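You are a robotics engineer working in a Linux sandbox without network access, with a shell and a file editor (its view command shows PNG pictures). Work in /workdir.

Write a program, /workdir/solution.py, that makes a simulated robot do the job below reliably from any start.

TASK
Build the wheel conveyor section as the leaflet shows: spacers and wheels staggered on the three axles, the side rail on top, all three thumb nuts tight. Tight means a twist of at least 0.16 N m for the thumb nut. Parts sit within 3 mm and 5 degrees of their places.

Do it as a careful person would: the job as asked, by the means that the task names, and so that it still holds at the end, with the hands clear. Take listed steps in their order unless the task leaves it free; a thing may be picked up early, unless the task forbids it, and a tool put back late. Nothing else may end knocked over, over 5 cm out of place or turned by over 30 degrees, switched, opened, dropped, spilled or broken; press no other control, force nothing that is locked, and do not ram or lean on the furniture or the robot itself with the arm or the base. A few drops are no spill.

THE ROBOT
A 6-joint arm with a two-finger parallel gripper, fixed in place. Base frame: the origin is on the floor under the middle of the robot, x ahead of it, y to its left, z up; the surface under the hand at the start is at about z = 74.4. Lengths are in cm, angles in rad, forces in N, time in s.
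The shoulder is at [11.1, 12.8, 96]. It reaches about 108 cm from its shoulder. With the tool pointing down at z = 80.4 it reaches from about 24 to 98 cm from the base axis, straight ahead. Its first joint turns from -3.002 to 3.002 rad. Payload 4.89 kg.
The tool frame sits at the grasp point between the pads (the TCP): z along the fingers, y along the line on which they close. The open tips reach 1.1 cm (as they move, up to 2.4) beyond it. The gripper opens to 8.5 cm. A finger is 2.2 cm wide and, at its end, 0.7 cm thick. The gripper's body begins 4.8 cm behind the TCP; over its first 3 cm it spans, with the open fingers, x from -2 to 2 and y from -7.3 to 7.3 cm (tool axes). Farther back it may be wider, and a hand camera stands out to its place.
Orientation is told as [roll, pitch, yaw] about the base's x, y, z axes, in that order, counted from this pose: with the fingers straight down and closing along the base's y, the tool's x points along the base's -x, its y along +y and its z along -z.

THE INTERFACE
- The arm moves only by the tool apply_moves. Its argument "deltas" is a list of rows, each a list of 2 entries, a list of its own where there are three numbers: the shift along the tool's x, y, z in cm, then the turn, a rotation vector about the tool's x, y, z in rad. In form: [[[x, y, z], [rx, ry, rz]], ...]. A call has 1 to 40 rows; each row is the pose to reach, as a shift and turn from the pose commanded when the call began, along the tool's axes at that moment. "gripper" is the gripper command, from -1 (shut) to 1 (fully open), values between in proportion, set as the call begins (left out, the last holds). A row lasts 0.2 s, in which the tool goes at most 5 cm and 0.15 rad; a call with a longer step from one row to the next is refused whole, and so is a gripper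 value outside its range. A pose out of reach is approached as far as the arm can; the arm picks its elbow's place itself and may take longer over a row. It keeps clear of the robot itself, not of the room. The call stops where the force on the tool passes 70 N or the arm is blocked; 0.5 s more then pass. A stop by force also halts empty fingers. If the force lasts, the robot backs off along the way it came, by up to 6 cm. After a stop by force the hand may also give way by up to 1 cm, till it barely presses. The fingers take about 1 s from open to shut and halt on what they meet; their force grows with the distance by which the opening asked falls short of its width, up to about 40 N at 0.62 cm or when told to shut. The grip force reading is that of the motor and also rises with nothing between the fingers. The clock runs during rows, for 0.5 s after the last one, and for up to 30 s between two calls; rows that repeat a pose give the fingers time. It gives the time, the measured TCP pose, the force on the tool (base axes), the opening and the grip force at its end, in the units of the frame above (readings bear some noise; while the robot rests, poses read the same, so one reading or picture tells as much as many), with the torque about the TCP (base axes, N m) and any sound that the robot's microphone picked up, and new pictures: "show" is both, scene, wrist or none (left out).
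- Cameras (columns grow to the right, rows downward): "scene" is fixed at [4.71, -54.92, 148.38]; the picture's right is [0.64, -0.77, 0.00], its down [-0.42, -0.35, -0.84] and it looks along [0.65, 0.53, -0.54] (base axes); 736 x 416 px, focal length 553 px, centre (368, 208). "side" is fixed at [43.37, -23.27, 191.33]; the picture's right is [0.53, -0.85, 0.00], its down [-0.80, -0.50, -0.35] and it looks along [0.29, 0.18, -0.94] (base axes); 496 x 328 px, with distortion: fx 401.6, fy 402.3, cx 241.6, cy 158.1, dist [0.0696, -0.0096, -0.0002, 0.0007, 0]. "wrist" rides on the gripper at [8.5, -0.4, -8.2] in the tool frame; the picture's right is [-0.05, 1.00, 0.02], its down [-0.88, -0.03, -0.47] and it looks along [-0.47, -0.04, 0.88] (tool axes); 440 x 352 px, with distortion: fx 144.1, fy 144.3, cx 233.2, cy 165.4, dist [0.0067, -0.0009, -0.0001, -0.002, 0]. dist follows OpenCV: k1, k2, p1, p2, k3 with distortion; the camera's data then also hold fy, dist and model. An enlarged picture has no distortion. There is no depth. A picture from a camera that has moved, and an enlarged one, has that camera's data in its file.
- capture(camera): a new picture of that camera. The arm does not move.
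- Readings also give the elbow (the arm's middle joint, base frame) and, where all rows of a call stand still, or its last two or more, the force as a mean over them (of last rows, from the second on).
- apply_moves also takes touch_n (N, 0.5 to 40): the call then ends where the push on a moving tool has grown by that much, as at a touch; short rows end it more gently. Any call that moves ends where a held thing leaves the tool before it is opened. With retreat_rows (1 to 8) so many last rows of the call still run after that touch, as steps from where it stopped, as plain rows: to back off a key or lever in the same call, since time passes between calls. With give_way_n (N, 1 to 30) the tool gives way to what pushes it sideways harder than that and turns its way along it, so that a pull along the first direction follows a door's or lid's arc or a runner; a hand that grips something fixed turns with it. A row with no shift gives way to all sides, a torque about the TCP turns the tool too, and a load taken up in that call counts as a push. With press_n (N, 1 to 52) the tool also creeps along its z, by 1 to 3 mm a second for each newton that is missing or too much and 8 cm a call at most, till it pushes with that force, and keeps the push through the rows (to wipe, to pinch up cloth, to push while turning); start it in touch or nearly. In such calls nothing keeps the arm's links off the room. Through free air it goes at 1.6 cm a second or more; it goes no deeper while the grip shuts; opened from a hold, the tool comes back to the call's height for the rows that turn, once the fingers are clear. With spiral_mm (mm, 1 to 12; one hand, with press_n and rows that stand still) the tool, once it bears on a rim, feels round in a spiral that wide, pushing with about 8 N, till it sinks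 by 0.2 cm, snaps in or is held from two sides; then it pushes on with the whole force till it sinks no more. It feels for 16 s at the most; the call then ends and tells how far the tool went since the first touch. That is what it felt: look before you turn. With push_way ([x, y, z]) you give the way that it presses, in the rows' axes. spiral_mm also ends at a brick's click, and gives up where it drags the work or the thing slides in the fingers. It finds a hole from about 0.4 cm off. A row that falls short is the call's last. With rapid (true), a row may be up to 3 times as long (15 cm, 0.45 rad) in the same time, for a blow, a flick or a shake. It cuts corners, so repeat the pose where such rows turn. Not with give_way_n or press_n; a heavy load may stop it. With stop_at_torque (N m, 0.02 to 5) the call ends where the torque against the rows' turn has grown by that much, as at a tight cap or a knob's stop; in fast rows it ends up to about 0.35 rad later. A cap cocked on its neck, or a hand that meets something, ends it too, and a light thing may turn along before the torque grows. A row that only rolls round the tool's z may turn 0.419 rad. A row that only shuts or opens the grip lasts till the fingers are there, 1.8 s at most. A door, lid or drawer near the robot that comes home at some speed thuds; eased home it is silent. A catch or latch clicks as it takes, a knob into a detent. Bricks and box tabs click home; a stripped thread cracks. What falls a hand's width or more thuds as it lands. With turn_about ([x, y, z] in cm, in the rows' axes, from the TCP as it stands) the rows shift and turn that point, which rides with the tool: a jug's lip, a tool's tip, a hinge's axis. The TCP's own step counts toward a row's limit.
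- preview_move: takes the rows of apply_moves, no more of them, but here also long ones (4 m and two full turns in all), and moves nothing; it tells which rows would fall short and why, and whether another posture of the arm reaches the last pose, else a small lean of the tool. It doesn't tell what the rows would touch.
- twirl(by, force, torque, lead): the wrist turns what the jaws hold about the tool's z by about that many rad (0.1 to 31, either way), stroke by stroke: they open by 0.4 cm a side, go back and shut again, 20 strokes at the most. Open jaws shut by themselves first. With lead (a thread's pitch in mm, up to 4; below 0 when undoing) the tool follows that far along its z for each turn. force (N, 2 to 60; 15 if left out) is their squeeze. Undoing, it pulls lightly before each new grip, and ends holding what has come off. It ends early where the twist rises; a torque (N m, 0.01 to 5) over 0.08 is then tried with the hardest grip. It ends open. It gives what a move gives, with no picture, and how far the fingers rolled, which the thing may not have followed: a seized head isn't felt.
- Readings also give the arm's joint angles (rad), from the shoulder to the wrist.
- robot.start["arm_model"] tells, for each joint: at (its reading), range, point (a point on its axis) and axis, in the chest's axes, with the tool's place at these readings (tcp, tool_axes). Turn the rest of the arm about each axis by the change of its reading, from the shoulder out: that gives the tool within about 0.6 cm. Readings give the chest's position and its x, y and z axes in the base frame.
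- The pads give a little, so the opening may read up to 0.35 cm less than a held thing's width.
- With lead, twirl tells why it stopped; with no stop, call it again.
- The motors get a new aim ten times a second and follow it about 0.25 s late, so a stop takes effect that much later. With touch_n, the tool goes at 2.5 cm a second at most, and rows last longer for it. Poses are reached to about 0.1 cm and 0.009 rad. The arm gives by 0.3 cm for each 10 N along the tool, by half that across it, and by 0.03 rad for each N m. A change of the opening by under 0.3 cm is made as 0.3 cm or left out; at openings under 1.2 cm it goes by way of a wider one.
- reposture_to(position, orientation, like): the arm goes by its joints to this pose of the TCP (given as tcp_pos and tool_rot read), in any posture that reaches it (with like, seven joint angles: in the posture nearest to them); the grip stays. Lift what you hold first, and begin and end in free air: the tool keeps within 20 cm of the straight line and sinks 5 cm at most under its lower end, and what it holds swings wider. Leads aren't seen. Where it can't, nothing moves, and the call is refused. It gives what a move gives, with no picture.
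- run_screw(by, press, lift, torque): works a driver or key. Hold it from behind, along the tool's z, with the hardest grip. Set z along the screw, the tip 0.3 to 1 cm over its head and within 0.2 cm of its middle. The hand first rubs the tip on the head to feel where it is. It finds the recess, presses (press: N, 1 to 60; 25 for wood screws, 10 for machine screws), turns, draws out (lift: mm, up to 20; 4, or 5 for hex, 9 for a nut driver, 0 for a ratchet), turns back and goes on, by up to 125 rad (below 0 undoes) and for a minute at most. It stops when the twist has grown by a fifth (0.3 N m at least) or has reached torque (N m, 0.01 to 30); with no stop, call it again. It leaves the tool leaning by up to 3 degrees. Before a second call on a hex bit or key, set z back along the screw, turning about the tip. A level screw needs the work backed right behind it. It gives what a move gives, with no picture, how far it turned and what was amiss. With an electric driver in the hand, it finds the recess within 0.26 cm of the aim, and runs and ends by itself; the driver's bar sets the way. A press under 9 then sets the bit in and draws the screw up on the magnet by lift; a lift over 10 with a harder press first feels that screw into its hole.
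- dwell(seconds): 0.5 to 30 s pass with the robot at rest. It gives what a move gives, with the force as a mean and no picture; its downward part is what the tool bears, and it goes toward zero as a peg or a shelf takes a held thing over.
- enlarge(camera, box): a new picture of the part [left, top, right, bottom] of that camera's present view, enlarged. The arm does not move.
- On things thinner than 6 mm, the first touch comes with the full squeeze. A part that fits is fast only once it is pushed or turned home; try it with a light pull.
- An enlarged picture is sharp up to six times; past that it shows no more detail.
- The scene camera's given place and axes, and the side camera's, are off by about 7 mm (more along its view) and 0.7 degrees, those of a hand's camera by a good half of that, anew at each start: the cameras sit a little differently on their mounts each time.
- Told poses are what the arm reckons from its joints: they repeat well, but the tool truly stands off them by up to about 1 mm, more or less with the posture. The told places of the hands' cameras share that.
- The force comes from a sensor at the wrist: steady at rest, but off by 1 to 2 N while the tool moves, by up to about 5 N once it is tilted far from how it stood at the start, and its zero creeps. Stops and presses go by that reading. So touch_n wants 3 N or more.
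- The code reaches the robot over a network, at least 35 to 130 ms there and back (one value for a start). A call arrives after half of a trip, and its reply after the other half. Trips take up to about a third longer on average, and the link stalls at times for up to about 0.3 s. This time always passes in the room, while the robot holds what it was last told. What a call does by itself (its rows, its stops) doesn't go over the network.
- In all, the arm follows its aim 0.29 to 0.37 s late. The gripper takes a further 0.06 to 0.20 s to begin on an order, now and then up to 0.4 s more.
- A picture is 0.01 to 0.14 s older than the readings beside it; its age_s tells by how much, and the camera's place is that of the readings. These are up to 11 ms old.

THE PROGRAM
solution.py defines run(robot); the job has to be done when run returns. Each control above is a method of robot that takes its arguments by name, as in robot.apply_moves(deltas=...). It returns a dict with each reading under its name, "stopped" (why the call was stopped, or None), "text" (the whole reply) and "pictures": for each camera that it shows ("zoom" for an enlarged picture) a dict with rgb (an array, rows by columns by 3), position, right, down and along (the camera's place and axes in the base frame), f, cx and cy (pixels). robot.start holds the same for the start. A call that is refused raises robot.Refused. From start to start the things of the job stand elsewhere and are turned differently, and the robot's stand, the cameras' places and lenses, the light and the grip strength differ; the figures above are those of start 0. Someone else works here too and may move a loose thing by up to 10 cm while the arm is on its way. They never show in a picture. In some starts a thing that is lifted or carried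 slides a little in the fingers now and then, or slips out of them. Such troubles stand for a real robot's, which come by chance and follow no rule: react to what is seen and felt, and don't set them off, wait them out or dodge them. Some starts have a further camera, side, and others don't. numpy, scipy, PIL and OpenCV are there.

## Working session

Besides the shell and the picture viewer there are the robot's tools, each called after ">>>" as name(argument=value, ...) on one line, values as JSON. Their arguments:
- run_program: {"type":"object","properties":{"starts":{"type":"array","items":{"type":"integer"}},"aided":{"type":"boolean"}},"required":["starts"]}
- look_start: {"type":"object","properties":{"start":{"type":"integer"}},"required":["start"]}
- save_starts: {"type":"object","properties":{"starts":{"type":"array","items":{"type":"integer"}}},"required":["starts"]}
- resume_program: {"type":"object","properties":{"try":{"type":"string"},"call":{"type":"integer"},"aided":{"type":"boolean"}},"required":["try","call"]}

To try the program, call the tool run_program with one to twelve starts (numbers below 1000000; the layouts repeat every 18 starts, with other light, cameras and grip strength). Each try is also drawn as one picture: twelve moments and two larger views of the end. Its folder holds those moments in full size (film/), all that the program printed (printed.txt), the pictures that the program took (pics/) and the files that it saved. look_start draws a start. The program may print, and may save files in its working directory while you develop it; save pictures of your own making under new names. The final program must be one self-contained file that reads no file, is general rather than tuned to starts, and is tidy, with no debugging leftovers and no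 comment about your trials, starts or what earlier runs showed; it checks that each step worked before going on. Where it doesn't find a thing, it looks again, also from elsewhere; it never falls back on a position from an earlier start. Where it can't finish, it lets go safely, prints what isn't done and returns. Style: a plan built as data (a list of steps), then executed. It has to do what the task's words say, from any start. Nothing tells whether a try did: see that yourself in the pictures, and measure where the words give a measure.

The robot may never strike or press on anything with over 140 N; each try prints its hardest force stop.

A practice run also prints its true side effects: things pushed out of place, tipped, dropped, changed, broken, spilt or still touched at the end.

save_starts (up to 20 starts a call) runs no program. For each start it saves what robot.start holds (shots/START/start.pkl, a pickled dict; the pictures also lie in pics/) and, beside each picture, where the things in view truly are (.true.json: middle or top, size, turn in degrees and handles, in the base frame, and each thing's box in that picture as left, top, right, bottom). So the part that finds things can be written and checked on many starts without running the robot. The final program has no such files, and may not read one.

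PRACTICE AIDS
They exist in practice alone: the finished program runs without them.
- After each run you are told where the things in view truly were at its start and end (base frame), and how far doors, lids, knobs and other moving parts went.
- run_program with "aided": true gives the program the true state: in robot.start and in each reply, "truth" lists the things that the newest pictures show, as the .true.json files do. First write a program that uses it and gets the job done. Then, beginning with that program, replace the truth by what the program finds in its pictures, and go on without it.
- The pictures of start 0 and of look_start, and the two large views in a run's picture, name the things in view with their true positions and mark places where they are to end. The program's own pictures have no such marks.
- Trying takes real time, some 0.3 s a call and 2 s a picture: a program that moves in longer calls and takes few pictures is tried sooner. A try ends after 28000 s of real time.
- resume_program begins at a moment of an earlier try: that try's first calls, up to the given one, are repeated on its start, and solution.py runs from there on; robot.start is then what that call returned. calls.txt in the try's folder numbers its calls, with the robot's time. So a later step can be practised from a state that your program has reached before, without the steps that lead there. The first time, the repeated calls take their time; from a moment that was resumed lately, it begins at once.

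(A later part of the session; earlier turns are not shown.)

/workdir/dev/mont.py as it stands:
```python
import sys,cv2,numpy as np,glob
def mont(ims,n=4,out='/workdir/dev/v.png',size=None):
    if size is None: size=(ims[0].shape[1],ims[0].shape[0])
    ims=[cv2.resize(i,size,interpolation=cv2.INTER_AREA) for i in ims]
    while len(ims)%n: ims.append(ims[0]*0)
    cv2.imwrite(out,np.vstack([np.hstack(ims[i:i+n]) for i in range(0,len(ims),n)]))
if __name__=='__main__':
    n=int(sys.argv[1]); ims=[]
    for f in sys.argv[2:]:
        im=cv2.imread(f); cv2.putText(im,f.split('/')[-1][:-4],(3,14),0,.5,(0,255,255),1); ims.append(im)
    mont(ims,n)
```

```bash
cd /workdir && cat src/c_arm.py src/d_bench.py
```

```text
# ---------------------------------------------------------------- the arm

FULL_OPENING = 8.5
FINGER_HALF_WIDTH = 1.1
PALM_DEPTH = 4.8
LINK_RADIUS = 6.0


def finger_reach(width):
    """How far the fingertips stand beyond the TCP at this opening."""
    return np.sqrt(5.7 ** 2 - (width / 2 - 0.63) ** 2) - 3.3


def finger_boxes(width):
    """Opposite corners of the pads, the fingers and the knuckles, in the tool frame."""
    y, z, x = width / 2, finger_reach(width), FINGER_HALF_WIDTH
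    boxes = [((-x, y, z - 0.6), (x, y + 0.75, z)),
             ((-x, y, z - 3.8), (x, y + 1.45, z - 0.6)),
             ((-1.9, 0.7 * y, -4.7), (1.9, y + 3.2, z - 3.9))]
    return [np.array(box) * [1, side, 1] for box in boxes for side in (-1, 1)]


BODY_BOX = np.array([(-2.0, -6.9, -9.8), (2.0, 6.9, -PALM_DEPTH)])
BACK_BOX = np.array([(-5.5, -2.0, -11.9), (-3.0, 2.0, -7.9)])


class Arm:
    """Moves the tool to poses in the base frame and takes the hand camera's pictures."""

    def __init__(self, robot):
        self.robot = robot
        self.read(robot.start)
        self.aim = self.pose
        self.correction = np.zeros(6)
        self.lens = View(robot.capture(camera="wrist")["pictures"]["wrist"])
        self.lens.told = self.axes.T @ (self.lens.eye - self.pos), self.axes.T @ self.lens.axes
        self.lens.correct(self.correction)

        model = robot.start["arm_model"]
        point, axis = np.array(model["point"]), np.array(model["axis"])
        wrist = point[5] + axis[5] * ((point[6] - point[5]) @ axis[5])
        self.shoulder = np.array(robot.start["chest position"]) + point[0]
        self.length = sum(norm(np.cross(point[b] - point[a], axis[1])) for a, b in ((1, 3), (3, 4)))
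        self.side_offset = (wrist - point[0]) @ axis[1]
        self.wrist_offset = abs((wrist - point[4]) @ axis[5])
        self.tool_length = norm(np.array(model["tcp"]) - wrist)

    @property
    def pose(self):
        return self.pos, self.axes

    def read(self, reply):
        self.pos = np.array(reply["tcp_pos"], float)
        self.axes = Rotation.from_euler("xyz", reply["tool_rot"]).as_matrix() @ TOOL_DOWN
        self.force = np.array(reply.get("mean force", reply["ft_force"]), float)
        self.moment = np.array(reply["moment"], float)
        self.width = float(reply["width"])

    def recalibrate(self, correction):
        self.correction = correction
        self.lens.correct(correction)

    def bearing(self, point):
        """The first joint's angle when the wrist is over this point."""
        out = (point - self.shoulder)[:2]
        return heading(out) - np.arcsin(min(self.side_offset / norm(out), 1))

    def wrist_joints(self, pos, axes):
        """The middles of the three wrist joints, from the tool inward."""
        wrist = pos - self.tool_length * axes[:, 2]
        side = turn(self.bearing(wrist) * UP)[:, 1]
        bend = wrist - self.wrist_offset * unit(np.cross(axes[:, 2], side))
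        return np.array([wrist, bend, bend - self.side_offset * side])

    def attitude(self, pos, axes):
        """The tool's tilt vector and its yaw, counted the way that the last joint can go."""
        tilt = swing(-UP, axes[:, 2])
        bearing = self.bearing(pos - self.tool_length * axes[:, 2])
        return tilt, bearing + wrap(heading(-turn(-tilt) @ axes[:, 0]) - bearing)

    def stretch(self, pos, axes):
        """Rises through 0 to 1 as the arm comes to its full length."""
        return (norm(self.wrist_joints(pos, axes)[2] - self.shoulder) / self.length - 0.96) / 0.032

    def within_reach(self, pos, axes):
        """The place, drawn toward the shoulder if it is too far out."""
        while self.stretch(pos, axes) > 1:
            pos = pos + 0.3 * unit(at_height(self.shoulder - pos, 0))
        return pos

    def strain(self, pos, axes):
        """0 for an easy pose, rising to 1 at the limits of the arm."""
        wrist, bend, inner = self.wrist_joints(pos, axes)
        roll = np.arctan2((wrist - bend) @ axes[:, 1], (bend - wrist) @ axes[:, 0])
        yaw = self.attitude(pos, axes)[1] - self.bearing(wrist)
        return max(0.0, self.stretch(pos, axes),
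                   (23 - norm(inner - self.shoulder)) / 6,
                   (max(abs(roll), abs(yaw)) - 2.75) / 0.2,
                   abs(roll + yaw) - 2,
                   (abs(axes[:, 2] @ unit(bend - inner)) - 0.7) / 0.2)

    def links(self, pos, axes):
        """Points along the middle of the wrist and, at its lowest, the forearm."""
        wrist, bend, inner = self.wrist_joints(pos, axes)
        joints = [wrist, bend, inner, inner + 35 * unit(self.shoulder - inner) + 3 * UP]
        return np.vstack([np.linspace(a, b, 7) for a, b in zip(joints, joints[1:])])

    @functools.lru_cache(maxsize=None)
    def skin(self, width):
        """Points on the hand in the tool frame, and the room that each one needs."""
        fingers = finger_boxes(width)
        camera = box_skin(np.array([(-1.4, -1.4, -2.9), (1.4, 1.4, 0.0)]), 1.0) @ self.lens.axes.T + self.lens.eye
        bracket = segment((3.7, 0, -11.2), camera.mean(0), 5)[0]
        barrel = [arc(3.8, z, count=18)[0] for z in np.arange(-9.8, -20, -1.6)]
        tips = np.vstack([box_skin(box, 0.75) for box in fingers[:4]])
        rest = np.vstack([box_skin(box, 1.4) for box in fingers[4:] + [BODY_BOX, BACK_BOX]]
                         + barrel + [camera, bracket])
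        return np.vstack([tips, rest]), np.r_[np.full(len(tips), 0.15), np.full(len(rest), 0.6)]

    def follow(self, poses, **options):
        """Runs through the poses, a row each. Returns whether a touch ended the move."""
        while poses:
            pos, axes = self.aim
            rows = [[(p - pos) @ axes, turn_vector(axes.T @ a)] for p, a in poses[:40]]
            rows = list(itertools.takewhile(lambda row: norm(row[1]) < 2.8, rows))
            reply = self.robot.apply_moves(deltas=np.array(rows).tolist(), **options)
            self.read(reply)
            self.aim, poses = poses[len(rows) - 1], poses[len(rows):]
            stopped = str(reply["stopped"] or "")
            if "as much as was asked" in stopped:
                way = unit(self.aim[0] - pos)
                self.aim = pos + way * ((self.pos - pos) @ way), self.aim[1]
                return True
            if stopped or "out of reach" in reply["text"]:
                self.aim = self.pose
                raise Mishap(stopped.split(";")[0] or "a pose was out of reach")
        return False

    def glide(self, poses, step=3.5, rest=0, **options):
        """Follows a finely drawn path, starting and ending softly."""
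        poses = [self.aim] + poses
        places = np.array([p for p, _ in poses])
        turns = [turn_vector(b[1] @ a[1].T) for a, b in zip(poses, poses[1:])]
        rows = np.maximum(norm(np.diff(places, axis=0)) / step, norm(np.array(turns)) / 0.13)
        clock = np.r_[0, np.cumsum(rows + 1e-6)]
        paces = np.ones(int(np.ceil(clock[-1])))
        if step > 1 and clock[-1] > 0.3:
            paces = np.r_[0.3, 0.65, paces[1:], 0.65, 0.3]
        path = []
        for where in np.interp(np.cumsum(paces) / paces.sum() * clock[-1], clock, np.arange(len(poses))):
            i = min(int(where), len(turns) - 1)
            share = where - i
            path.append((places[i] + share * (places[i + 1] - places[i]), turn(share * turns[i]) @ poses[i][1]))
        return self.follow(path + path[-1:] * rest, **options)

    def move(self, pos, axes=None, **options):
        return self.glide([(pos, self.aim[1] if axes is None else axes)], **options)

    def trim(self, pos, axes):
        """Goes to a pose in free air and works off what error the readings show."""
        for _ in range(3):
            self.move(pos, axes, step=1.0, rest=2)
            if norm(self.pos - pos) < 0.08 and norm(turn_vector(self.axes @ axes.T)) < 0.005:
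                return
            self.aim = self.pose

    def grip(self, width):
        command = float(np.clip(2 * width / FULL_OPENING - 1, -1, 1))
        self.follow([self.aim], gripper=command)
        for _ in range(4):
            before = self.width
            if abs(before - width) < 0.2:
                break
            self.follow([self.aim])
            if abs(self.width - before) < 0.05:
                break

    def twirl(self, **options):
        """Twirls what is between the fingers. Returns whether it came to a stop."""
        reply = self.robot.twirl(**options)
        self.read(reply)
        self.aim = self.pose
        return "stopped" in reply["text"]

    def picture(self, box):
        box = [int(round(edge)) for edge in box]
        view = View(self.robot.enlarge(camera="wrist", box=box)["pictures"]["zoom"], self.correction)
        view.hide(self.outline())
        return view

    def faces(self, point):
        """Whether the point lies in the hand camera's field."""
        pixel = self.lens.project((point - self.pos) @ self.axes)
        return bool(np.all(pixel > 10) and np.all(pixel < self.lens.size - 10))

    def look(self, point, radius):
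        """An enlarged picture of the ball with this radius about the point."""
        lens = self.lens
        ball = unit(lattice(*[(-1, 0, 1)] * 3)) * radius
        pixels = np.clip(lens.project((point + ball - self.pos) @ self.axes), 0, lens.size)
        half = lens.size / 2 * np.clip((np.ptp(pixels, axis=0) / lens.size).max(), 1 / 6, 1)
        middle = np.clip((pixels.min(0) + pixels.max(0)) / 2, half, lens.size - half)
        return self.picture([*(middle - half), *(middle + half)])

    def tiles(self):
        """Overlapping enlarged pictures of the camera's field ahead of the palm."""
        for corner in lattice((0, 0.3, 0.6), (0, 0.22, 0.44)):
            yield self.picture([*(corner * self.lens.size), *((corner + 0.4) * self.lens.size)])

    def outline(self):
        """Hulls of the parts of the hand that its camera can see."""
        boxes = finger_boxes(self.width) + [BODY_BOX]
        return [self.pos + (box.mean(0) + CUBE * (np.ptp(box, axis=0) / 2 + 0.1)) @ self.axes.T for box in boxes]


# ---------------------------------------------------------------- the bench

class Bench:
    """What is known of the table, the fixture, the leaflet and the parts."""

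    def __init__(self):
        self.origin = np.array([0.0, 0.0, ROUGH_TABLE_Z])
        self.axes = np.eye(3)
        self.scale = 1.0
        self.tints = {}
        self.axles = []
        self.leaflet = []
        self.loose = []
        self.strays = []
        self.mounted = []
        self.nuts = {}
        self.seats = [BED_HEIGHT] * 3

    @property
    def table(self):
        return self.origin[2]

    @property
    def facing(self):
        """The yaw at which the hand looks squarely at the fixture from the robot's side."""
        return heading(-self.axes[:, 1])

    def set_fixture(self, middle, direction):
        """The fixture's frame: x along the axles to the robot's left, y toward the robot."""
        self.origin = at_height(middle, self.table)
        self.axes = turn(direction * UP)
        if self.axes[:, 1] @ middle > 0:
            self.axes = turn((direction + np.pi) * UP)

    def point(self, left, front, height):
        return self.origin + self.axes @ np.array([left, front, height], float)

    def piece(self, kind, left, height):
        """A solid on the fixture's middle line, its foot at this height; both unscaled."""
        middle = self.point(left * self.scale, 0, (height + HALF_SIZE[kind][2]) * self.scale)
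        return Solid(kind, middle, self.axes, self.scale)

    def base(self):
        pedestals = [self.piece("pedestal", side * 12.2, 0) for side in (-1, 1)]
        return [self.piece("plate", 0, 0), self.piece("tabs", 0, 0)] + pedestals

    def bed(self):
        return self.piece(RAIL, 0, BED_HEIGHT - 2 * HALF_SIZE[RAIL][2])

    def clamps(self):
        return [self.piece("clamp", side * 13.0, 0) for side in (-1, 1)]

    def assume_axles(self, scale):
        """Stands the axles where they would be in a kit of this scale."""
        middle = TIP_HEIGHT - HALF_SIZE["axle"][2]
        self.axles = [Solid("axle", self.point(k * AXLE_PITCH * self.scale, 0, middle * scale), self.axes, scale)
                      for k in (-1, 0, 1)]

    def assembly(self):
        return self.axles + self.mounted + list(self.nuts.values())

    def obstacles(self, without=()):
        fixture = self.base() + [self.bed()] + self.clamps()
        return [s for s in fixture + self.assembly() + self.leaflet + self.loose if s not in without]

    def clearance(self, points):
        return np.min([solid.distance(points) for solid in self.obstacles()], 0)

    def place_of(self, kind, axle):
        """Where the next part on this axle is to sit."""
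        drop = (TIP_HEIGHT - self.seats[axle] - HALF_SIZE[kind][2]) * self.scale
        return Solid(kind, self.axles[axle].top - drop * UP, self.axes, self.scale)

    def add_mounted(self, kind, axle):
        self.mounted.append(self.place_of(kind, axle))
        for index in range(3) if kind == RAIL else [axle]:
            self.seats[index] += 2 * HALF_SIZE[kind][2]

    def learn_tints(self, view):
        """Takes the colours of the table, the plate and the bare metal from a view of the fixture."""
        patches = {"table": lattice(span(24, 1), (-12, -9, 9, 12), [0]),
                   "blue": lattice(span(14, 0.5), (3.0, 3.3), [0.8]),
                   "grey": lattice(span(10, 0.5), (-0.5, 0, 0.5), [BED_HEIGHT])}
        for name, points in patches.items():
            pixels = view.project(self.origin + self.scale * points @ self.axes.T)
            self.tints[name] = np.median(log_tones(sample(view.image, pixels))[1], 0)

    def colours(self, view):
        """Sorts the view's pixels by colour."""
        light, tint = log_tones(view.image)
        table, grey = self.tints["table"], self.tints["grey"]
        to_table, to_grey, to_blue = (norm(tint - self.tints[name]) for name in ("table", "grey", "blue"))
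        bare = to_table < np.minimum(to_grey, 0.15)
        light = light - np.percentile(light[bare] if bare.mean() > 0.05 else light, 60)
        warm = tint[..., 0] > max(table[0], grey[0]) + 0.18
        green = (tint[..., 0] < min(table[0], grey[0]) - 0.15) & (tint[..., 1] < grey[1] - 0.14)
        warm |= ~green & (tint[..., 1] < table[1] - 0.35)
        plain = ~warm & ~green & (to_grey < to_blue)
        dark = plain & ((light < -0.75) | (light < -0.4) & (to_grey < to_table))
        return {"table": bare & ~dark, "warm": warm, "green": green, "dark": dark,
                "grey": plain & (to_grey < to_table) & (light > -0.7)}

    def interpret(self, view):
        """Gives the view a map for each colour: 1 on loose things, 0 where unknown, else -1."""
        view.hide([s.moved(growth=0.02).corners(whole=True) for s in self.assembly()])
        alike = {"dark": self.clamps(), "grey": [self.bed()] + self.clamps() + self.base()[1:2]}
        for name, mask in self.colours(view).items():
            unknown = view.cover.copy()
            known = self.base() + [self.bed()] + self.clamps() if name == "table" else alike.get(name, [])
            for solid in known + self.leaflet:
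                points = solid.skin()
                points = points[view.depth(points) > 1]
                if len(points):
                    fill_hull(unknown, view.project(points))
            mask = cv2.morphologyEx((mask & (unknown == 0)).astype(np.uint8), cv2.MORPH_OPEN, disc(3))
            if name != "table":
                cv2.drawContours(mask, outer_contours(mask), -1, 1, cv2.FILLED)
            view.masks[name] = (2 * mask.astype(np.float32) - 1) * (unknown == 0)
        return view

    def resting_poses(self, kind, place):
        """The ways that a part can rest on the table, in groups that differ only in yaw."""
        yaws = [turn(a * UP) for a in np.arange(0, np.pi, np.pi / (60 if kind == RAIL else 12))]
        on_side = [yaw @ turn([np.pi / 2, 0, 0]) for yaw in yaws]
        groups = [yaws if kind == RAIL else yaws[:1], on_side]
        if kind == NUT:
            groups += [[axes * [1, -1, -1] for axes in group] for group in groups]
            groups += [[yaw @ turn([side * NUT_REST_TILT, 0, 0]) for yaw in yaws] for side in (1, -1)]
        groups = [[Solid(kind, place, axes, self.scale) for axes in group] for group in groups]
        return [[s.moved((self.table - group[0].lowest) * UP) for s in group] for group in groups]

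    def detect(self, view, kinds):
        """The loose parts of these kinds in an interpreted view, taken to rest on the table."""
        found = []
        for colour in sorted({COLOUR[kind] for kind in kinds}):
            same = [kind for kind in COLOUR if COLOUR[kind] == colour]
            least, widest = (30, 45) if RAIL in same else (1.5, 20)
            for contour in outer_contours(view.masks[colour] > 0):
                shape = view.on_level(contour[:, 0], self.table)
                place = (shape.min(0) + shape.max(0)) / 2
                extent = np.ptp(shape, axis=0).max()
                near = unit(view.eye - place)[2] > 0.45 and norm(place[:2]) < 115
                if near and extent < widest and cv2.contourArea(shape[:, :2].astype(np.float32)) > least:
                    parts = self._explain_patch(view, same, contour, place, extent)
                    found += parts
                    if all(part.quality <= SURE for part in parts):
                        self.strays.append((colour, place))
        return [part for part in found if part.kind in kinds]

    def _explain_patch(self, view, kinds, contour, place, extent):
        """Covers one coloured patch with the outlines of parts, seen on the table's plane."""
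        step, margin = (0.3, 9) if RAIL in kinds else (0.1, 2.5)
        ticks = span(extent / 2 + margin, step)
        ground = (place + lattice(ticks, ticks, [0])).reshape(len(ticks), len(ticks), 3)
        own = cv2.drawContours(np.zeros_like(view.cover), [contour], -1, 1, cv2.FILLED)
        evidence = sample(np.minimum(view.masks[COLOUR[kinds[0]]], own), view.project(ground), outside=0)
        bare = sample(view.masks["table"], view.project(ground), outside=0)

        def shadow(solid, about, size):
            points = view.on_level(view.project(solid.corners()), self.table) - about
            return fill_hull(np.zeros((size, size), np.float32), points[:, 1::-1] / step + size // 2)

        def match(solid):
            stencil = shadow(solid, solid.centre, 2 * int((norm(solid.half) + 5) / step) + 1)
            _, gain, _, (j, i) = cv2.minMaxLoc(cv2.filter2D(evidence, -1, stencil, borderType=cv2.BORDER_REPLICATE))
            return gain, gain / stencil.sum(), solid.moved(at_height(ground[i, j] - solid.centre, 0))

        def best_match(group):
            return match(max(map(match, group), key=lambda found: found[0])[2])

        parts = []
        for _ in range(4):
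            if (evidence > 0.5).sum() * step ** 2 < 1.5:
                break
            matches = [best_match(group) for kind in kinds for group in self.resting_poses(kind, place)]
            matches = [found for found in matches if found[1] > 0.4]
            if not matches:
                break
            most = max(found[0] for found in matches)
            fits = [(gain / most, fit(solid, [view], (0.5, 0.5, 0.02), (0, 0, 0.2)))
                    for gain, _, solid in matches if gain > 0.7 * most]
            part = max(fits, key=lambda f: 0.5 * f[0] + f[1].quality + 0.1 * (f[1].axis[2] > 0.9))[1]
            inside = shadow(part, place, len(ticks))
            around = bare[cv2.dilate(inside, disc(17)) > cv2.dilate(inside, disc(7))]
            evidence[cv2.dilate(inside, disc(5)) > 0] = -0.2
            pixels = view.project(part.corners())
            framed = np.all(pixels > 0) and np.all(pixels < view.size)
            if framed and part.quality > 0.45 and around.size and (around < -0.5).mean() < 0.6:
                footprint = part.skin() * [1, 1, 0] + (self.table + 0.4) * UP
                if min(solid.distance(footprint).min() for solid in self.base()) < -0.15:
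                    part.quality = min(part.quality, SURE)
                parts.append(part)
        return parts

    def revise(self, view, kinds=tuple(COLOUR)):
        """Brings the list of loose parts up to date with an interpreted view."""
        def gone(part):
            points = part.centre + 0.7 * (part.corners() - part.centre)
            return sample(view.masks[COLOUR[part.kind]], view.project(points), outside=0).mean() < -0.5

        self.loose = [part for part in self.loose if not gone(part)]
        found = self.detect(view, kinds)
        for part in found:
            if all(part.quality > min(old.quality, 0.8) for old in self.twins(part)):
                self.note(part)
        return found

    def stray_places(self, kinds):
        """Where patches in the colours of these kinds went unexplained, the most often seen first."""
        colours = {COLOUR[kind] for kind in kinds}
        known = [part for part in self.loose + self.assembly() if COLOUR.get(part.kind) in colours]
        places = [place for colour, place in self.strays
                  if colour in colours and all(part.distance(place) > 2 for part in known)]
        while places:
            group = max(([p for p in places if norm(p - place) < 3] for place in places), key=len)
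            yield np.mean(group, 0)
            places = [place for place in places if norm(place - np.mean(group, 0)) > 8]

    def twins(self, part):
        """The listed parts that this one would overlap."""
        return [old for old in self.loose if COLOUR[old.kind] == COLOUR[part.kind]
                and min(old.distance(part.centre), part.distance(old.centre)) < 0.4]

    def note(self, part):
        twins = self.twins(part)
        self.loose = [old for old in self.loose if old not in twins] + [part]

    def forget(self, part):
        self.loose = [old for old in self.loose if old is not part]

    def find_leaflet(self, view):
        """Finds the leaflet by the straight foot of its paper. Returns whether it did."""
        step = 0.25
        lefts, backs = span(50, step), np.arange(10, 50, step)
        ground = (self.origin + lattice(lefts, -backs, [0]) @ self.axes.T).reshape(len(lefts), len(backs), 3)
        colours = self.colours(view)
        paper = ~(colours["table"] | colours["warm"] | colours["dark"]) & (view.cover == 0)
        paper = (sample(paper.astype(np.float32), view.project(ground), outside=0) > 0.5).astype(np.uint8)
        cv2.drawContours(paper, outer_contours(paper), -1, 1, cv2.FILLED)
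        paper = cv2.morphologyEx(cv2.morphologyEx(paper, cv2.MORPH_CLOSE, disc(5)), cv2.MORPH_OPEN, np.ones((3, 25)))
        foot = np.c_[lefts, -backs[paper.argmax(1)]][paper.any(1)]
        lines = [foot[np.abs((foot - a) @ (unit(b - a)[::-1] * [1, -1])) < 0.5]
                 for a, b in itertools.combinations(foot[::12], 2)]
        foot = max(lines, key=len, default=[])
        if len(foot) * step < 25:
            return False
        foot = max(np.split(foot, np.nonzero(np.diff(foot[:, 0]) > 8)[0] + 1), key=len)
        ends = [self.point(x, np.polyval(np.polyfit(*foot.T, 1), x), 0) for x in foot[[0, -1], 0]]
        width = norm(ends[1] - ends[0]) + 1.5
        axes = turn(heading(ends[0] - ends[1]) * UP) @ turn([np.pi / 3, 0, 0])
        middle = np.mean(ends, 0) + axes[:, 1] * HALF_SIZE["leaflet"][1] * width
        self.leaflet = [Solid("leaflet", middle, axes, width)]
        return True
```

```bash
cd /workdir && cat src/e_planner.py; cat dev/rp.py; ls runs/022_start77 runs/022_start77/pics | tail -22
```

```text
# ---------------------------------------------------------------- planning moves

Grasp = namedtuple("Grasp", "pos axes width opening way_out", defaults=[UP])

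APPROACH = 7.0
CARRY_HEIGHT = 6.0
STEEPEST_LEAN = 0.97


def cheapest(options, surcharge):
    """The best of some (cost, option) pairs once a slowly computed surcharge is added."""
    chosen, least = None, np.inf
    for cost, option in sorted(options, key=lambda pair: pair[0]):
        if cost >= least:
            break
        cost += surcharge(option)
        if cost < least:
            chosen, least = option, cost
    return chosen


def crowding(room):
    """The cost of having only this much room."""
    return np.inf if room < 0 else max(0.0, 1.5 - room)


class Planner:
    """Chooses poses and paths that the arm reaches and that keep clear of everything."""

    def __init__(self, arm, bench):
        self.arm, self.bench = arm, bench
        self.tried = []

    def room(self, pos, axes, width, held=None, without=()):
        """The room to spare around the arm and what it holds, up to 3 cm."""
        points, need = self.arm.skin(round(width, 1))
        if held:
            load = held.skin()
            points, need = np.vstack([points, load]), np.r_[need, np.full(len(load), 0.3)]
        links = self.arm.links(pos, axes)
        points, need = np.vstack([pos + points @ axes.T, links]), np.r_[need, np.full(len(links), LINK_RADIUS)]
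        least = 3.0 if np.all(points[:, 2] - need > self.bench.table) else -1.0
        for solid in self.bench.obstacles(without):
            near = norm(points - solid.centre) - need < norm(solid.half) + least
            if near.any():
                least = min(least, (solid.distance(points[near]) - need[near]).min())
        return least

    def above(self, pos, axes, held=None):
        """The lowest place over this one that is well clear for travel."""
        lowest = (self.arm.skin(round(self.arm.width, 1))[0] @ axes[2]).min()
        if held:
            lowest = min(lowest, held.out_of(np.zeros(3), axes).lowest)
        pos = self.arm.within_reach(at_height(pos, max(pos[2], self.bench.table + CARRY_HEIGHT - lowest)), axes)
        while self.room(pos, axes, self.arm.width, held) < 1.8 and pos[2] < self.bench.table + 45:
            pos = self.arm.within_reach(pos + 1.5 * UP, axes)
        return pos

    def route(self, goal, goal_axes, held=None):
        """A path to the pose that stays low where it can and climbs over what is in the way."""
        arm = self.arm
        start = arm.aim[0]
        (tilt, yaw), (end_tilt, end_yaw) = arm.attitude(*arm.aim), arm.attitude(goal, goal_axes)
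        count = 2 + int(max(norm((goal - start)[:2]) / 2.5, abs(end_yaw - yaw) / 0.2, norm(end_tilt - tilt) / 0.15))
        nearest = min(45, *(norm((end - arm.shoulder)[:2]) for end in (start, goal)))
        poses = []
        for share in np.linspace(0, 1, count):
            axes = turn(tilt + share * (end_tilt - tilt)) @ tool_axes(yaw + share * (end_yaw - yaw))
            out = at_height(start + share * (goal - start) - arm.shoulder, 0)
            pos = at_height(arm.shoulder + unit(out) * max(norm(out), nearest), min(start[2], goal[2]))
            poses.append((self.above(pos, axes, held), axes))
        apart = np.abs(np.subtract.outer(np.arange(count), np.arange(count)))
        heights = ([pos[2] for pos, _ in poses] - 3.5 * np.maximum(apart - 1, 0)).max(1)
        poses = [(arm.within_reach(at_height(pos, z), axes), axes) for (pos, axes), z in zip(poses, heights)]
        return poses + [(goal, goal_axes)]

    def grasp_at(self, part, axes, width, play, raised=0.0):
        """The grasp with the pads as far round the part as what it rests on allows."""
        free = min(part.centre[2] - part.lowest - 0.2, 0.7)
        slope, steepness = axes[2, 0], -axes[2, 2]
        aside = np.clip((free - 0.5 * steepness) / max(abs(slope), 1e-3), 0.5, FINGER_HALF_WIDTH)
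        beyond = min((free - raised - aside * abs(slope)) / steepness, 1.0)
        middle = [(aside - FINGER_HALF_WIDTH) * np.clip(5 * slope, -1, 1), 0, finger_reach(width) - beyond]
        return Grasp(part.centre - axes @ middle, axes, width, width + play)

    def closing_lines(self, part):
        """The directions along which the pads may close on the part, each with its width."""
        if part.kind == RAIL:
            lines = [(side * part.axes[:, k], 2 * part.half[k]) for k in (1, 2) for side in (1, -1)]
        else:
            level = self.bench.axes[:, 0] if abs(part.axis[2]) > 0.99 else np.cross(part.axis, UP)
            level = unit(level - (level @ part.axis) * part.axis)
            lines = [(turn(k * np.pi / 12 * part.axis) @ level, 2 * part.half[0]) for k in range(24)]
            lines += [(side * part.axis, 2 * part.half[2]) for side in (1, -1)]
        return [(line, width) for line, width in lines if abs(line[2]) < 0.75]

    def room_along(self, places, axes, width, held=None, without=()):
        """The least room at these places of the tool."""
        room = np.inf
        for pos in places:
            room = min(room, self.room(self.arm.within_reach(pos, axes), axes, width, held, without))
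            if room < 0:
                break
        return room

    def way_out(self, grasp, part):
        """The steepest direction in which the hand and the part get away, and the room on that way."""
        held = part.into(grasp.pos, grasp.axes)
        inside = [axle for axle in self.bench.axles if part.distance(at_height(axle.top, part.centre[2])) < 0]
        ways = [UP] + [unit(rise * UP + side * out) for rise in (1.7, 0.4) for out in self.bench.axes.T[1::-1]
                       for side in (1, -1) if not inside]
        for way in ways:
            places = [grasp.pos + gone * UP + min(gone, APPROACH) * (way - UP) for gone in range(2, 17, 2)]
            room = self.room_along(places, grasp.axes, grasp.opening, held, [part] + inside)
            if room >= 0:
                break
        return way, room

    def grasp(self, part):
        """The best grasp on the part, if possible one in which it can be stood on an axle."""
        options = []
        for (line, width), lean in itertools.product(self.closing_lines(part), span(0.96, 0.16)):
            down = unit(line[2] * line - UP)
            axes = turn(lean * line) @ np.c_[np.cross(line, down), line, down]
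            tilt = norm(swing(-UP, axes[:, 2]))
            tilt_after = slant(right_way_up(part, axes).into(part.centre, axes))
            strain = self.arm.strain(self.grasp_at(part, axes, width, 0).pos + UP, axes)
            if strain < 1 and tilt < STEEPEST_LEAN:
                turning = abs(wrap(heading(line) - np.pi / 2 - self.bench.facing))
                regrasps = int(tilt_after > STEEPEST_LEAN) + int(tilt_after > np.pi / 2 + 0.85)
                cost = 2 * tilt + (5 * regrasps or tilt_after) + 0.8 * strain + 0.1 * turning
                options += [(cost - 0.6 * play + 2.5 * raised, self.grasp_at(part, axes, width, play, raised))
                            for play in (1.6, 0.7) for raised in (0, 0.3)]

        def surcharge(grasp):
            room = self.room(grasp.pos, grasp.axes, grasp.opening, without=[part])
            if room < 0 or self.room(grasp.pos, grasp.axes, grasp.width, without=[part]) < 0:
                return np.inf
            way, room_on_way = self.way_out(grasp, part)
            sight = np.linspace(part.centre, grasp.pos + 4 * way + grasp.axes @ self.arm.lens.eye, 20)
            hidden = any(solid.distance(sight).min() < 0.3 for solid in self.bench.obstacles([part]))
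            return crowding(min(room, room_on_way)) + 1 - way[2] + hidden + self.repeats(grasp.pos, grasp.axes)

        grasp = cheapest(options, surcharge)
        return grasp and grasp._replace(way_out=self.way_out(grasp, part)[0])

    def repeats(self, pos, axes):
        """The cost of trying again what has been tried."""
        return 0.7 * sum(norm(pos - old_pos) < 2 and np.trace(old_axes.T @ axes) > 2.85
                         for old_pos, old_axes in self.tried)

    def shove(self, part):
        """A pose for the shut fingers beside the part and the shift that pushes it into the open, or None."""
        bench = self.bench
        body = part.skin()
        tips = np.vstack([box_skin(box, 3.0) for box in finger_boxes(0.0)[:2]])
        options = []
        for way in arc(1.0, 0.0, bench.facing + np.pi / 12, count=12)[0]:
            gaps = [min(solid.distance(body + gone * way + 0.3 * UP).min() for solid in bench.obstacles([part]))
                    for gone in range(1, 8)]
            if min(gaps) < 0:
                continue
            gain = min(bench.bed().distance(part.centre + 5 * way), 9) + min(gaps[-1], 3)
            behind = part.centre + way * (((body - part.centre) @ way).min() - 0.4)
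            for yaw, lean, height in lattice(span(np.pi, np.pi / 6)[1:], span(0.9, 0.3), (0.4, 1.1)):
                axes = tool_axes(bench.facing + yaw, lean)
                ends = tips @ axes.T
                pos = behind - ends.mean(0) - way * ((ends - ends.mean(0)) @ way).max()
                pos = at_height(pos, part.lowest + height - ends[:, 2].min())
                if self.arm.strain(pos, axes) < 1 and self.arm.strain(pos + 5 * way, axes) < 1:
                    cost = abs(lean) + height - 0.5 * gain - abs(axes[:, 1] @ way) + self.repeats(pos, axes)
                    options.append((cost, (pos, axes, 5 * way)))

        def surcharge(option):
            pos, axes, shift = option
            down = self.room_along([pos + rise * UP for rise in range(0, 17, 2)], axes, 0.0)
            along = (pos + share * shift for share in (0.3, 0.6, 1))
            return np.inf if down < 0 else crowding(self.room_along(along, axes, 0.0, without=[part]))

        return cheapest(options, surcharge)

    def resting_place(self, held):
        """The tool pose that sets the held part on a free spot, as near to upright as it can."""
        bench = self.bench
        spots = bench.origin + lattice(span(44, 2), np.arange(-4, 23, 2), [0]) @ bench.axes.T
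        from_arm = norm((spots - self.arm.shoulder)[:, :2])
        merit = np.minimum(bench.clearance(spots), 12) - 0.02 * norm(spots - self.arm.pos)
        spot = spots[np.argmax(merit - np.maximum(np.abs(from_arm - 60) - 15, 0))]
        options = []
        for yaw in span(2.6, 0.4):
            axes = laid_down(held, tool_axes(bench.facing + yaw))
            part = held.out_of(np.zeros(3), axes)
            pos = spot - at_height(part.centre, part.lowest)
            if self.arm.strain(pos, axes) < 1:
                options.append((self.arm.strain(pos, axes) + 0.2 * abs(yaw), (pos, axes)))
        pose = cheapest(options, lambda pose: crowding(self.room(pose[0] + UP, pose[1], self.arm.width + 1, held)))
        return pose or (spot + 3 * UP, tool_axes(bench.facing))

    def delivery(self, held, axle):
        """The tool's axes in which the held part stands upright over the axle."""
        bench = self.bench
        options = []
        for yaw in np.arange(0, 2 * np.pi - 0.1, np.pi if held.kind == RAIL else np.pi / 6):
            axes = self.righted(held, tool_axes(bench.facing + yaw + (held.kind == RAIL) * np.pi / 2))
            pos = bench.axles[axle].top - axes @ held.bottom
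            strain = self.arm.strain(pos + 3 * UP, axes)
            if strain < 1:
                options.append((strain + 0.5 * abs(wrap(yaw)), (pos - self.entry(held) * UP, axes)))
        width = 2 * held.half[1] + 1.0
        pose = cheapest(options, lambda pose: crowding(self.room(*pose, width, without=[bench.axles[axle]])))
        if pose is None:
            raise Mishap(f"the {held.kind} can't be brought onto the axle as it is held")
        return pose[1]

    def righted(self, held, axes):
        """The tool's axes nearest to these in which the held part lies as it must on the axles."""
        axes = turn(swing(axes @ held.axis, UP)) @ axes
        if held.kind == RAIL:
            axes = turn(wrap(2 * (heading(self.bench.axes[:, 0]) - heading(axes @ held.axes[:, 0]))) / 2 * UP) @ axes
        return axes

    def entry(self, held):
        """How far the part must go over the axle's tip before it may be let go."""
        return (NUT_ENTRY if held.kind == NUT else THREAD_LENGTH + 0.6) * self.bench.scale

    def stroke(self, held, axes, axle):
        """How far the hand can take the part down the axle."""
        own = self.bench.axles[axle]
        width = round(2 * held.half[1] + 1.0, 1)
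        skin = self.arm.skin(width)[0]
        body = skin[skin[:, 2] <= -PALM_DEPTH] @ axes.T
        depth = self.entry(held)
        while depth + 0.25 < (own.top - self.bench.place_of(held.kind, axle).bottom)[2]:
            pos = own.top - axes @ held.bottom - (depth + 0.2) * UP
            if own.distance(pos + body).min() < 0.55 or self.room(pos, axes, width, without=[own]) < 0.1:
                break
            depth += 0.2
        return depth


def slant(held):
    """How far the tool has to lean for the held part to be upright."""
    return np.arccos(np.clip(-held.axis[2], -1, 1))


def laid_down(held, axes):
    """The tool's axes nearest to these for putting the held part down; a flat part on edge is left to tip over."""
    if held.kind == RAIL:
        axes = turn(swing(axes @ held.axes[:, 0], unit(at_height(axes @ held.axes[:, 0], 0)))) @ axes
    axis = axes @ held.axis
    on_side = unit(unit(at_height(axis, 0)) + 0.55 * (held.kind in (RAIL, WHEEL)) * UP)
    turns = (swing(axis, goal) for goal in (UP, on_side, -UP, axis))
    return turn(next(vector for vector in turns if norm(vector) < STEEPEST_LEAN + 0.1)) @ axes


def right_way_up(part, axes):
    """The part, named so that its top is toward the hand, if either end may be up."""
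    return part.flipped() if part.kind != NUT and part.axis @ axes[:, 2] > 0 else part


"""Offline access to a recorded try: Run(folder).view(call), .state(call)"""
import sys,os,pickle,glob,time
sys.path.insert(0,'/workdir/dev')
exec(compile('\n'.join(open('/workdir/src/'+f).read() for f in sorted(os.listdir('/workdir/src')) if f.endswith('.py')),'src','exec'))
from mont import mont
np.set_printoptions(precision=2, suppress=True, linewidth=250, legacy='1.25')
Solid.__repr__ = lambda s: '<%s %s ax%s s%.3f q%.2f>' % (s.kind, s.centre, s.axis, s.scale, s.quality)
def thaw(x):
    if isinstance(x,dict) and '_solid' in x:
        s=Solid(x['kind'],x['centre'],x['axes'],x['scale']); s.quality=x['quality']; return s
    if isinstance(x,list): return [thaw(y) for y in x]
    if isinstance(x,dict): return {k:thaw(y) for k,y in x.items()}
    return x
class Run:
    def __init__(s,name):
        s.dir=glob.glob('/workdir/runs/'+name)[0]
        d=pickle.load(open(s.dir+'/rec.pkl','rb')); s.start,s.rec=d[:2]; s.snaps=d[2] if len(d)>2 else {}
        files=sorted([f for f in glob.glob(s.dir+'/pics/*.png') if not os.path.basename(f).startswith('000')],key=lambda f:int(os.path.basename(f).split('_')[0]))
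        s.calls=[i+1 for i,r in enumerate(s.rec) if r[2]['pictures']]
        s.file=dict(zip(s.calls,files))
    def pic(s,n):
        p=dict(list(s.rec[n-1][2]['pictures'].values())[0]); p['rgb']=cv2.imread(s.file[n])[...,::-1]; return p
    def capture(s,camera): return {'pictures':{'wrist':s.pic(1)}}
    def state(s,n):
        f=Fitter(s)
        for r in s.rec[:n][::-1]:
            if 'tcp_pos' in r[2]: f.arm.read(r[2]); f.arm.aim=f.arm.pose; break
        k=[k for k in s.snaps if k<=n]
        if k:
            d=thaw(s.snaps[max(k)]); f.bench.__dict__.update(d['bench']); f.arm.recalibrate(d['correction']); f.held=d['held']; f.wanted=Counter(d['wanted'])
        return f
    def view(s,n,f=None):
        g=s.state(n); f=f or g
        v=View(s.pic(n),f.arm.correction); v.hide(g.arm.outline()); v.n=n; return v
def draw(v,solids=(),text='',gain=1.0):
    im=np.ascontiguousarray(np.clip(v.image*gain,0,255).astype(np.uint8)[...,::-1]); im=cv2.resize(im,None,fx=2,fy=2)
    for so in solids:
        P=so.edges(v.eye)[0]
        for p,ok in zip(v.project(P),v.shows(P)): cv2.circle(im,tuple(np.round(np.clip(p*2+.5,-9e3,9e3)).astype(int).tolist()),2,(0,255,0) if ok else (0,0,255),-1)
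    cv2.putText(im,'%s %s'%(getattr(v,'n',''),text),(5,30),0,1,(0,255,255),2); return im
def maskim(v,names=('dark','table','grey')): return np.dstack([(v.masks[k]*127+127).astype(np.uint8) for k in names])
641_zoom.json
641_zoom.png
644_zoom.json
644_zoom.png
646_zoom.json
646_zoom.png
651_zoom.json
651_zoom.png
662_zoom.json
662_zoom.png
670_zoom.json
670_zoom.png
679_zoom.json
679_zoom.png
694_zoom.json
694_zoom.png
697_zoom.json
697_zoom.png
701_zoom.json
701_zoom.png
705_zoom.json
705_zoom.png
```

```bash
cd /workdir && cat src/f_scout.py; cat build.py
```

```text
# ---------------------------------------------------------------- finding things

# Poses for calibrating the camera: left, front and height from the fixture, yaw, lean.
STATIONS = [(0, 0, 33, 0, 0), (0, -4, 26, 0, 0), (-6, -4, 24, 0, 0), (-3, 0, 24, -1.5, 0),
            (0, -2, 27, 0, -0.35), (3, 0, 24, 1.5, 0), (6, -4, 24, 0, 0), (0, 0, 24, 0, 0.35)]
# Poses for looking over the table: left and front from the fixture, and yaw.
LOOKOUTS = [(0, 10, 0), (-33, 8, 0), (33, 8, 0), (20, -8, 1.6), (0, -8, -1.6), (-20, -8, -1.6), (0, -8, 1.6),
            (-48, 18, 0), (-16, 24, 0), (16, 24, 0), (52, 18, 0), (48, -14, 0), (-44, -14, 0)]
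LOOKOUT_HEIGHT = 37.0
NEAREST_HOVER = 30.0


class Scout:
    """Measures the workplace with the hand camera and keeps track of the parts."""

    def __init__(self, robot):
        self.robot = robot
        self.arm = Arm(robot)
        self.bench = Bench()
        self.planner = Planner(self.arm, self.bench)
        self.held = None
        self.last_seen = None
        self.tip_views = []
        self.wanted = Counter(itertools.chain(*LAYERS, [RAIL], [NUT] * len(AXLE_NAMES)))

    def go(self, pos, axes):
        self.arm.glide(self.planner.route(self.arm.within_reach(pos, axes), axes, self.held), rest=1)

    def hover(self, pos, yaw, lean=0.0):
        axes = tool_axes(yaw, lean)
        out = at_height(pos - self.arm.shoulder, 0)
        self.go(self.planner.above(pos + unit(out) * max(0.0, NEAREST_HOVER - norm(out)), axes), axes)

    def see(self, point, radius):
        return self.bench.interpret(self.arm.look(point, radius))

    def fixture_guesses(self):
        def plates(pictures):
            return agreed_plates([p for picture in pictures for p in blue_plates(View(picture), ROUGH_TABLE_Z + 0.8)])

        yield from plates(self.robot.start["pictures"].values())
        for bearing in (0, -0.6, -1.2, 0.6, 1.2, 1.8):
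            self.hover(turn(bearing * UP) @ [62, 0, ROUGH_TABLE_Z + LOOKOUT_HEIGHT], bearing)
            yield from plates(self.robot.capture(camera="wrist")["pictures"].values())

    def find_fixture(self):
        bench = self.bench
        for middle, direction in self.fixture_guesses():
            bench.set_fixture(middle, direction)
            self.hover(bench.point(0, -4, LOOKOUT_HEIGHT), bench.facing)
            view = self.arm.look(middle, 24)
            plates = agreed_plates(blue_plates(view, middle[2]))
            if plates:
                bench.set_fixture(*plates[0])
                bench.learn_tints(view)
                bench.assume_axles(1.08)
                return
        raise Mishap("the fixture is not in sight")

    def touch_table(self):
        """Feels the table's height on the freest spot in front of the fixture."""
        arm, bench = self.arm, self.bench
        self.hover(bench.point(0, 8, LOOKOUT_HEIGHT), bench.facing)
        view = self.see(bench.point(0, 16, 0), 26)
        spots = bench.origin + lattice(span(24, 1), np.arange(12, 23), [0]) @ bench.axes.T
        around = lattice(span(6, 0.4), span(6, 0.4), [0])
        bare = sample(view.masks["table"], view.project(spots[:, None] + around), outside=-1)
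        spot = spots[np.argmax(bare @ np.exp(-norm(around) / 2) - 0.01 * norm(spots - bench.origin))]
        arm.grip(0.0)
        self.go(spot + 8 * UP, tool_axes(bench.facing))
        for depth, step, back in ((9.0, 0.3, 0.8), (1.6, 0.06, 8.0)):
            if not arm.move(arm.aim[0] - depth * UP, step=step, touch_n=3):
                raise Mishap("the fingers didn't meet the table")
            level = arm.pos[2] - finger_reach(0.0)
            arm.move(arm.aim[0] + back * UP)
        arm.grip(FULL_OPENING)
        bench.origin[2] = level
        bench.assume_axles(1.08)

    def sight_wheel(self, view, top):
        """The wheel near this point as a camera that is not yet calibrated shows it."""
        sizes = [Solid(WHEEL, top - 0.8 * s * UP, np.eye(3), s) for s in np.arange(0.86, 1.2, 0.04)]
        shifts = lattice(span(2.4, 0.16), span(2.4, 0.16), [0])
        return fit(scan(sizes, [view], shifts, blur=0.12)[0], [view], (0.3, 0.3, 0), growth=0.05)

    def near_wheels(self):
        """The tops of the wheels around the fixture, the nearest first."""
        bench, tops = self.bench, []
        for left, front, yaw in LOOKOUTS:
            self.hover(bench.point(left, front, LOOKOUT_HEIGHT), bench.facing + yaw)
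            wide = self.see(at_height(self.arm.pos, bench.table), 36)
            for contour in outer_contours(wide.masks["warm"] > 0):
                shape = wide.on_level(contour[:, 0], bench.table + 1.6)
                top = shape.mean(0)
                if 3.8 < np.ptp(shape, axis=0).max() < 8 and all(norm(top - other) > 4 for other in tops):
                    wheel = self.sight_wheel(self.arm.look(top, 4), top)
                    tops += [wheel.top] if wheel.quality > 0.65 else []
            if len(tops) >= 4:
                return sorted(tops, key=lambda top: norm(top - bench.origin))
        raise Mishap("too few wheels are in sight")

    def calibrate(self):
        """Finds how the camera truly sits on the hand, from wheels seen from many poses."""
        arm, bench = self.arm, self.bench
        tops = np.array(self.near_wheels()[:4])
        sightings, self.tip_views = [], []
        for left, front, height, yaw, lean in STATIONS:
            self.hover(bench.point(left, front, height), bench.facing + yaw, lean)
            self.tip_views.append([arm.look(axle.top - 2 * UP, 3) for axle in bench.axles])
            for index, top in enumerate(tops):
                if arm.faces(top):
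                    view = self.see(top, 4)
                    wheel = self.sight_wheel(view, top)
                    if wheel.quality > 0.65 and view.shows(wheel.corners()).mean() > 0.7:
                        sightings.append((view, index, view.project(wheel.top), wheel.scale / view.depth(wheel.top)))

        def misses(x):
            rows = []
            for view, index, pixel, size in sightings:
                view.correct(x[:6])
                top = at_height(x[7 + 2 * index:], bench.table + 1.6 * x[6])
                rows.append([*np.cross(view.ray(pixel), top - view.eye), 2 * (size * view.depth(top) - x[6])])
            return np.array(rows).reshape(-1, 4)

        x = guess = np.r_[np.zeros(6), 1.0, tops[:, :2].ravel()]
        spread = np.r_[[0.8] * 3, [0.01] * 3, 0.1, [3] * 8]
        for loss in ("soft_l1", "cauchy"):
            x = least_squares(lambda x: np.r_[misses(x).ravel() / 0.03, (x - guess) / spread], x, loss=loss).x
        if (norm(misses(x)) < 0.1).sum() < 12:
            raise Mishap("the views of the wheels don't agree")
        arm.recalibrate(x[:6])
        bench.scale = x[6]

    def measure_axles(self):
        """Fits the axles' tips to the pictures taken while calibrating."""
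        arm, bench = self.arm, self.bench
        self.find_fixture()
        bench.assume_axles(bench.scale)
        axles = []
        for axle, views in zip(bench.axles, zip(*self.tip_views)):
            for view in views:
                view.correct(arm.correction)
            axle = scan([axle], views, lattice(span(1.4, 0.08), span(1.4, 0.08), [0]), blur=0.08)[0]
            axle = scan([axle], views, lattice(span(0.12, 0.03), span(0.12, 0.03), span(0.4, 0.05)), blur=0.03)[0]
            axles.append(fit(axle, views, (0.1, 0.1, 0.1), reaches=(0.05, 0.04, 0.04)))
        right, middle, left = (axle.top for axle in axles)
        scale = norm(left - right) / (2 * AXLE_PITCH)
        if norm((left + right) / 2 - middle) > 0.15 or abs(scale - bench.scale) > 0.02:
            raise Mishap("the axles' tips don't lie as they must")
        bench.scale, bench.axles = scale, axles
        bench.set_fixture(middle, heading(left - right))

    def find_leaflet(self):
        arm, bench = self.arm, self.bench
        for left, front, lean in ((0, 4, -0.55), (-10, 0, -0.7), (10, 8, -0.4)):
            self.hover(bench.point(left, front, LOOKOUT_HEIGHT), bench.facing, lean)
            if bench.find_leaflet(arm.look(bench.point(0, -25, 0), 34)):
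                return

    def missing(self):
        """The parts that are still wanted but not known to lie anywhere."""
        return self.wanted - Counter(part.kind for part in self.bench.loose if part.quality > SURE)

    def examine(self, view):
        """Notes the parts in a view, with a closer look at those that are unclear."""
        for part in self.bench.revise(view):
            if part in self.bench.loose and part.quality < 0.8:
                self.bench.forget(part)
                self.bench.revise(self.see(part.centre, norm(part.half) + 3))

    def look_around(self, pos, yaw):
        self.hover(pos, yaw)
        for view in self.arm.tiles():
            self.examine(self.bench.interpret(view))
            if not self.missing():
                return
        if RAIL in self.missing():
            self.examine(self.see(at_height(self.arm.pos, self.bench.table), 34))

    def circle(self, middle, radius):
        """Views of a place from four sides."""
        views = []
        for yaw in self.bench.facing + np.array([-2.2, -0.7, 0.7, 2.2]):
            self.hover(at_height(middle + 8 * tool_axes(yaw)[:, 0], self.bench.table + 25), yaw)
            views.append(self.arm.look(middle, radius))
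            views[-1].hide([part.moved(growth=0.1).corners() for part in self.bench.loose if part.quality > SURE])
        return [self.bench.interpret(view) for view in views]

    def likeliest_place(self, kind, views, middle, radius):
        """The point near the middle where a part could rest and the views show its colour, if any."""
        bench = self.bench
        ground = at_height(middle, bench.table) + lattice(span(radius, 0.3), span(radius, 0.3), [0])
        points = ground + np.arange(0.7, min(middle[2] - bench.table + radius, 19), 0.3)[:, None, None] * UP
        votes = sum(colour_votes(views, COLOUR[kind], points, k * HALF_SIZE[kind][1]) for k in (0.8, 1.6)) / 2
        points, votes = points[votes > 0.1], votes[votes > 0.1]
        gaps = bench.clearance(points)
        free = (gaps > 0.4) & (np.minimum(gaps, points[:, 2] - bench.table) < 2.8)
        return points[free][votes[free].argmax()] if free.any() else None

    def pose_guesses(self, kind, views, place):
        """Poses, at any tilt, that a part seen at this place may have."""
        scale = self.bench.scale
        if kind != RAIL:
            place = self.likeliest_place(kind, views, place, 3)
            axes = [] if place is None else directions(140)[:140 if kind == NUT else 70]
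            return [Solid(kind, place, turn(swing(UP, axis)), scale) for axis in axes]
        yaw, pitch, offset = lattice(np.arange(0, np.pi, 0.05), span(0.48, 0.08), span(10, 1)).T
        frames = Rotation.from_euler("yz", np.c_[pitch, yaw]).as_matrix()
        spines = place + (offset[:, None] + span(12, 1) * scale)[..., None] * frames[:, None, :, 0]
        votes = colour_votes(views, COLOUR[kind], spines, 2.0).mean(1)
        return [Solid(kind, spines[i].mean(0), frames[i] @ turn([roll, 0, 0]), scale)
                for i in np.argsort(-votes)[:60] for roll in (0, np.pi / 2)]

    def study(self, kind, place):
        """Finds the pose of a part that may not rest flat on the table."""
        views = self.circle(place, norm(np.array(HALF_SIZE[kind])) + 2.5)
        shifts, reaches = lattice(*[span(1.0, 0.33)] * 3), (0.4, 0.25, 0.12, 0.06, 0.06)
        guesses = scan(self.pose_guesses(kind, views, place), views, shifts, blur=0.2, by_colour=True)
        fits = [fit(guess, views, [0.5] * 3, [0.3] * 3, reaches=reaches) for guess in guesses[:10]]
        L('   study', place, fits and best(fits))  #D
        if fits and best(fits).quality > 0.5:
            part = best(fits)
            part.quality = max(part.quality, 0.8)
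            self.bench.note(part)

    def search_near(self, middle, radius):
        """Looks for missing parts that may lie on the fixture or on one another."""
        views = self.circle(at_height(middle, self.bench.table + 5), radius)
        for kind in self.missing():
            place = self.likeliest_place(kind, views, at_height(middle, self.bench.table + 5), radius)
            L('   search_near', kind, place)  #D
            if place is not None:
                self.study(kind, place)

    def glance(self, place):
        self.hover(at_height(place, self.bench.table + 28), self.bench.facing)
        self.examine(self.see(at_height(place, self.bench.table), 24 if RAIL in self.missing() else 15))

    def searches(self):
        """Ways to look for what is missing, the likeliest first."""
        bench = self.bench
        lookouts = [(bench.point(left, front, LOOKOUT_HEIGHT), bench.facing + yaw) for left, front, yaw in LOOKOUTS]
        bench.strays = []
        if self.last_seen is not None:
            lookouts.sort(key=lambda lookout: norm(lookout[0] - self.last_seen))
            yield from [(self.glance, self.last_seen), (self.search_near, self.last_seen, 14)]
        yield from [(self.look_around, *lookout) for lookout in lookouts]
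        yield from [(self.search_near, bench.point(left, 0, 0), 14) for left in (-10, 10)]
        for place in itertools.islice(bench.stray_places(self.missing()), 3):
            yield from [(self.glance, place), (self.search_near, place, 7)]

    def take_stock(self):
        """Looks from place after place until every part still wanted is accounted for."""
        for search, *arguments in self.searches():
            if not self.missing():
                return
            self.arm.grip(FULL_OPENING)
            with contextlib.suppress(Mishap):
                search(*arguments)

"""python3 build.py [dev hook files...]: joins src/* to solution.py. Lines that end in '#D' are kept only in dev builds."""
import sys,os
parts=[open('/workdir/src/'+f).read().strip('\n') for f in sorted(os.listdir('/workdir/src')) if f.endswith('.py')]
text='\n\n\n'.join(parts)+'\n'
if len(sys.argv)>1:
    text+=''.join('\n\n'+open('/workdir/dev/'+h+'.py').read() for h in sys.argv[1:])
else:
    text=''.join(l for l in text.splitlines(True) if not l.rstrip().endswith('#D'))
open('/workdir/solution.py','w').write(text)
compile(text,'solution.py','exec'); print(len(text.splitlines()),'lines')
```

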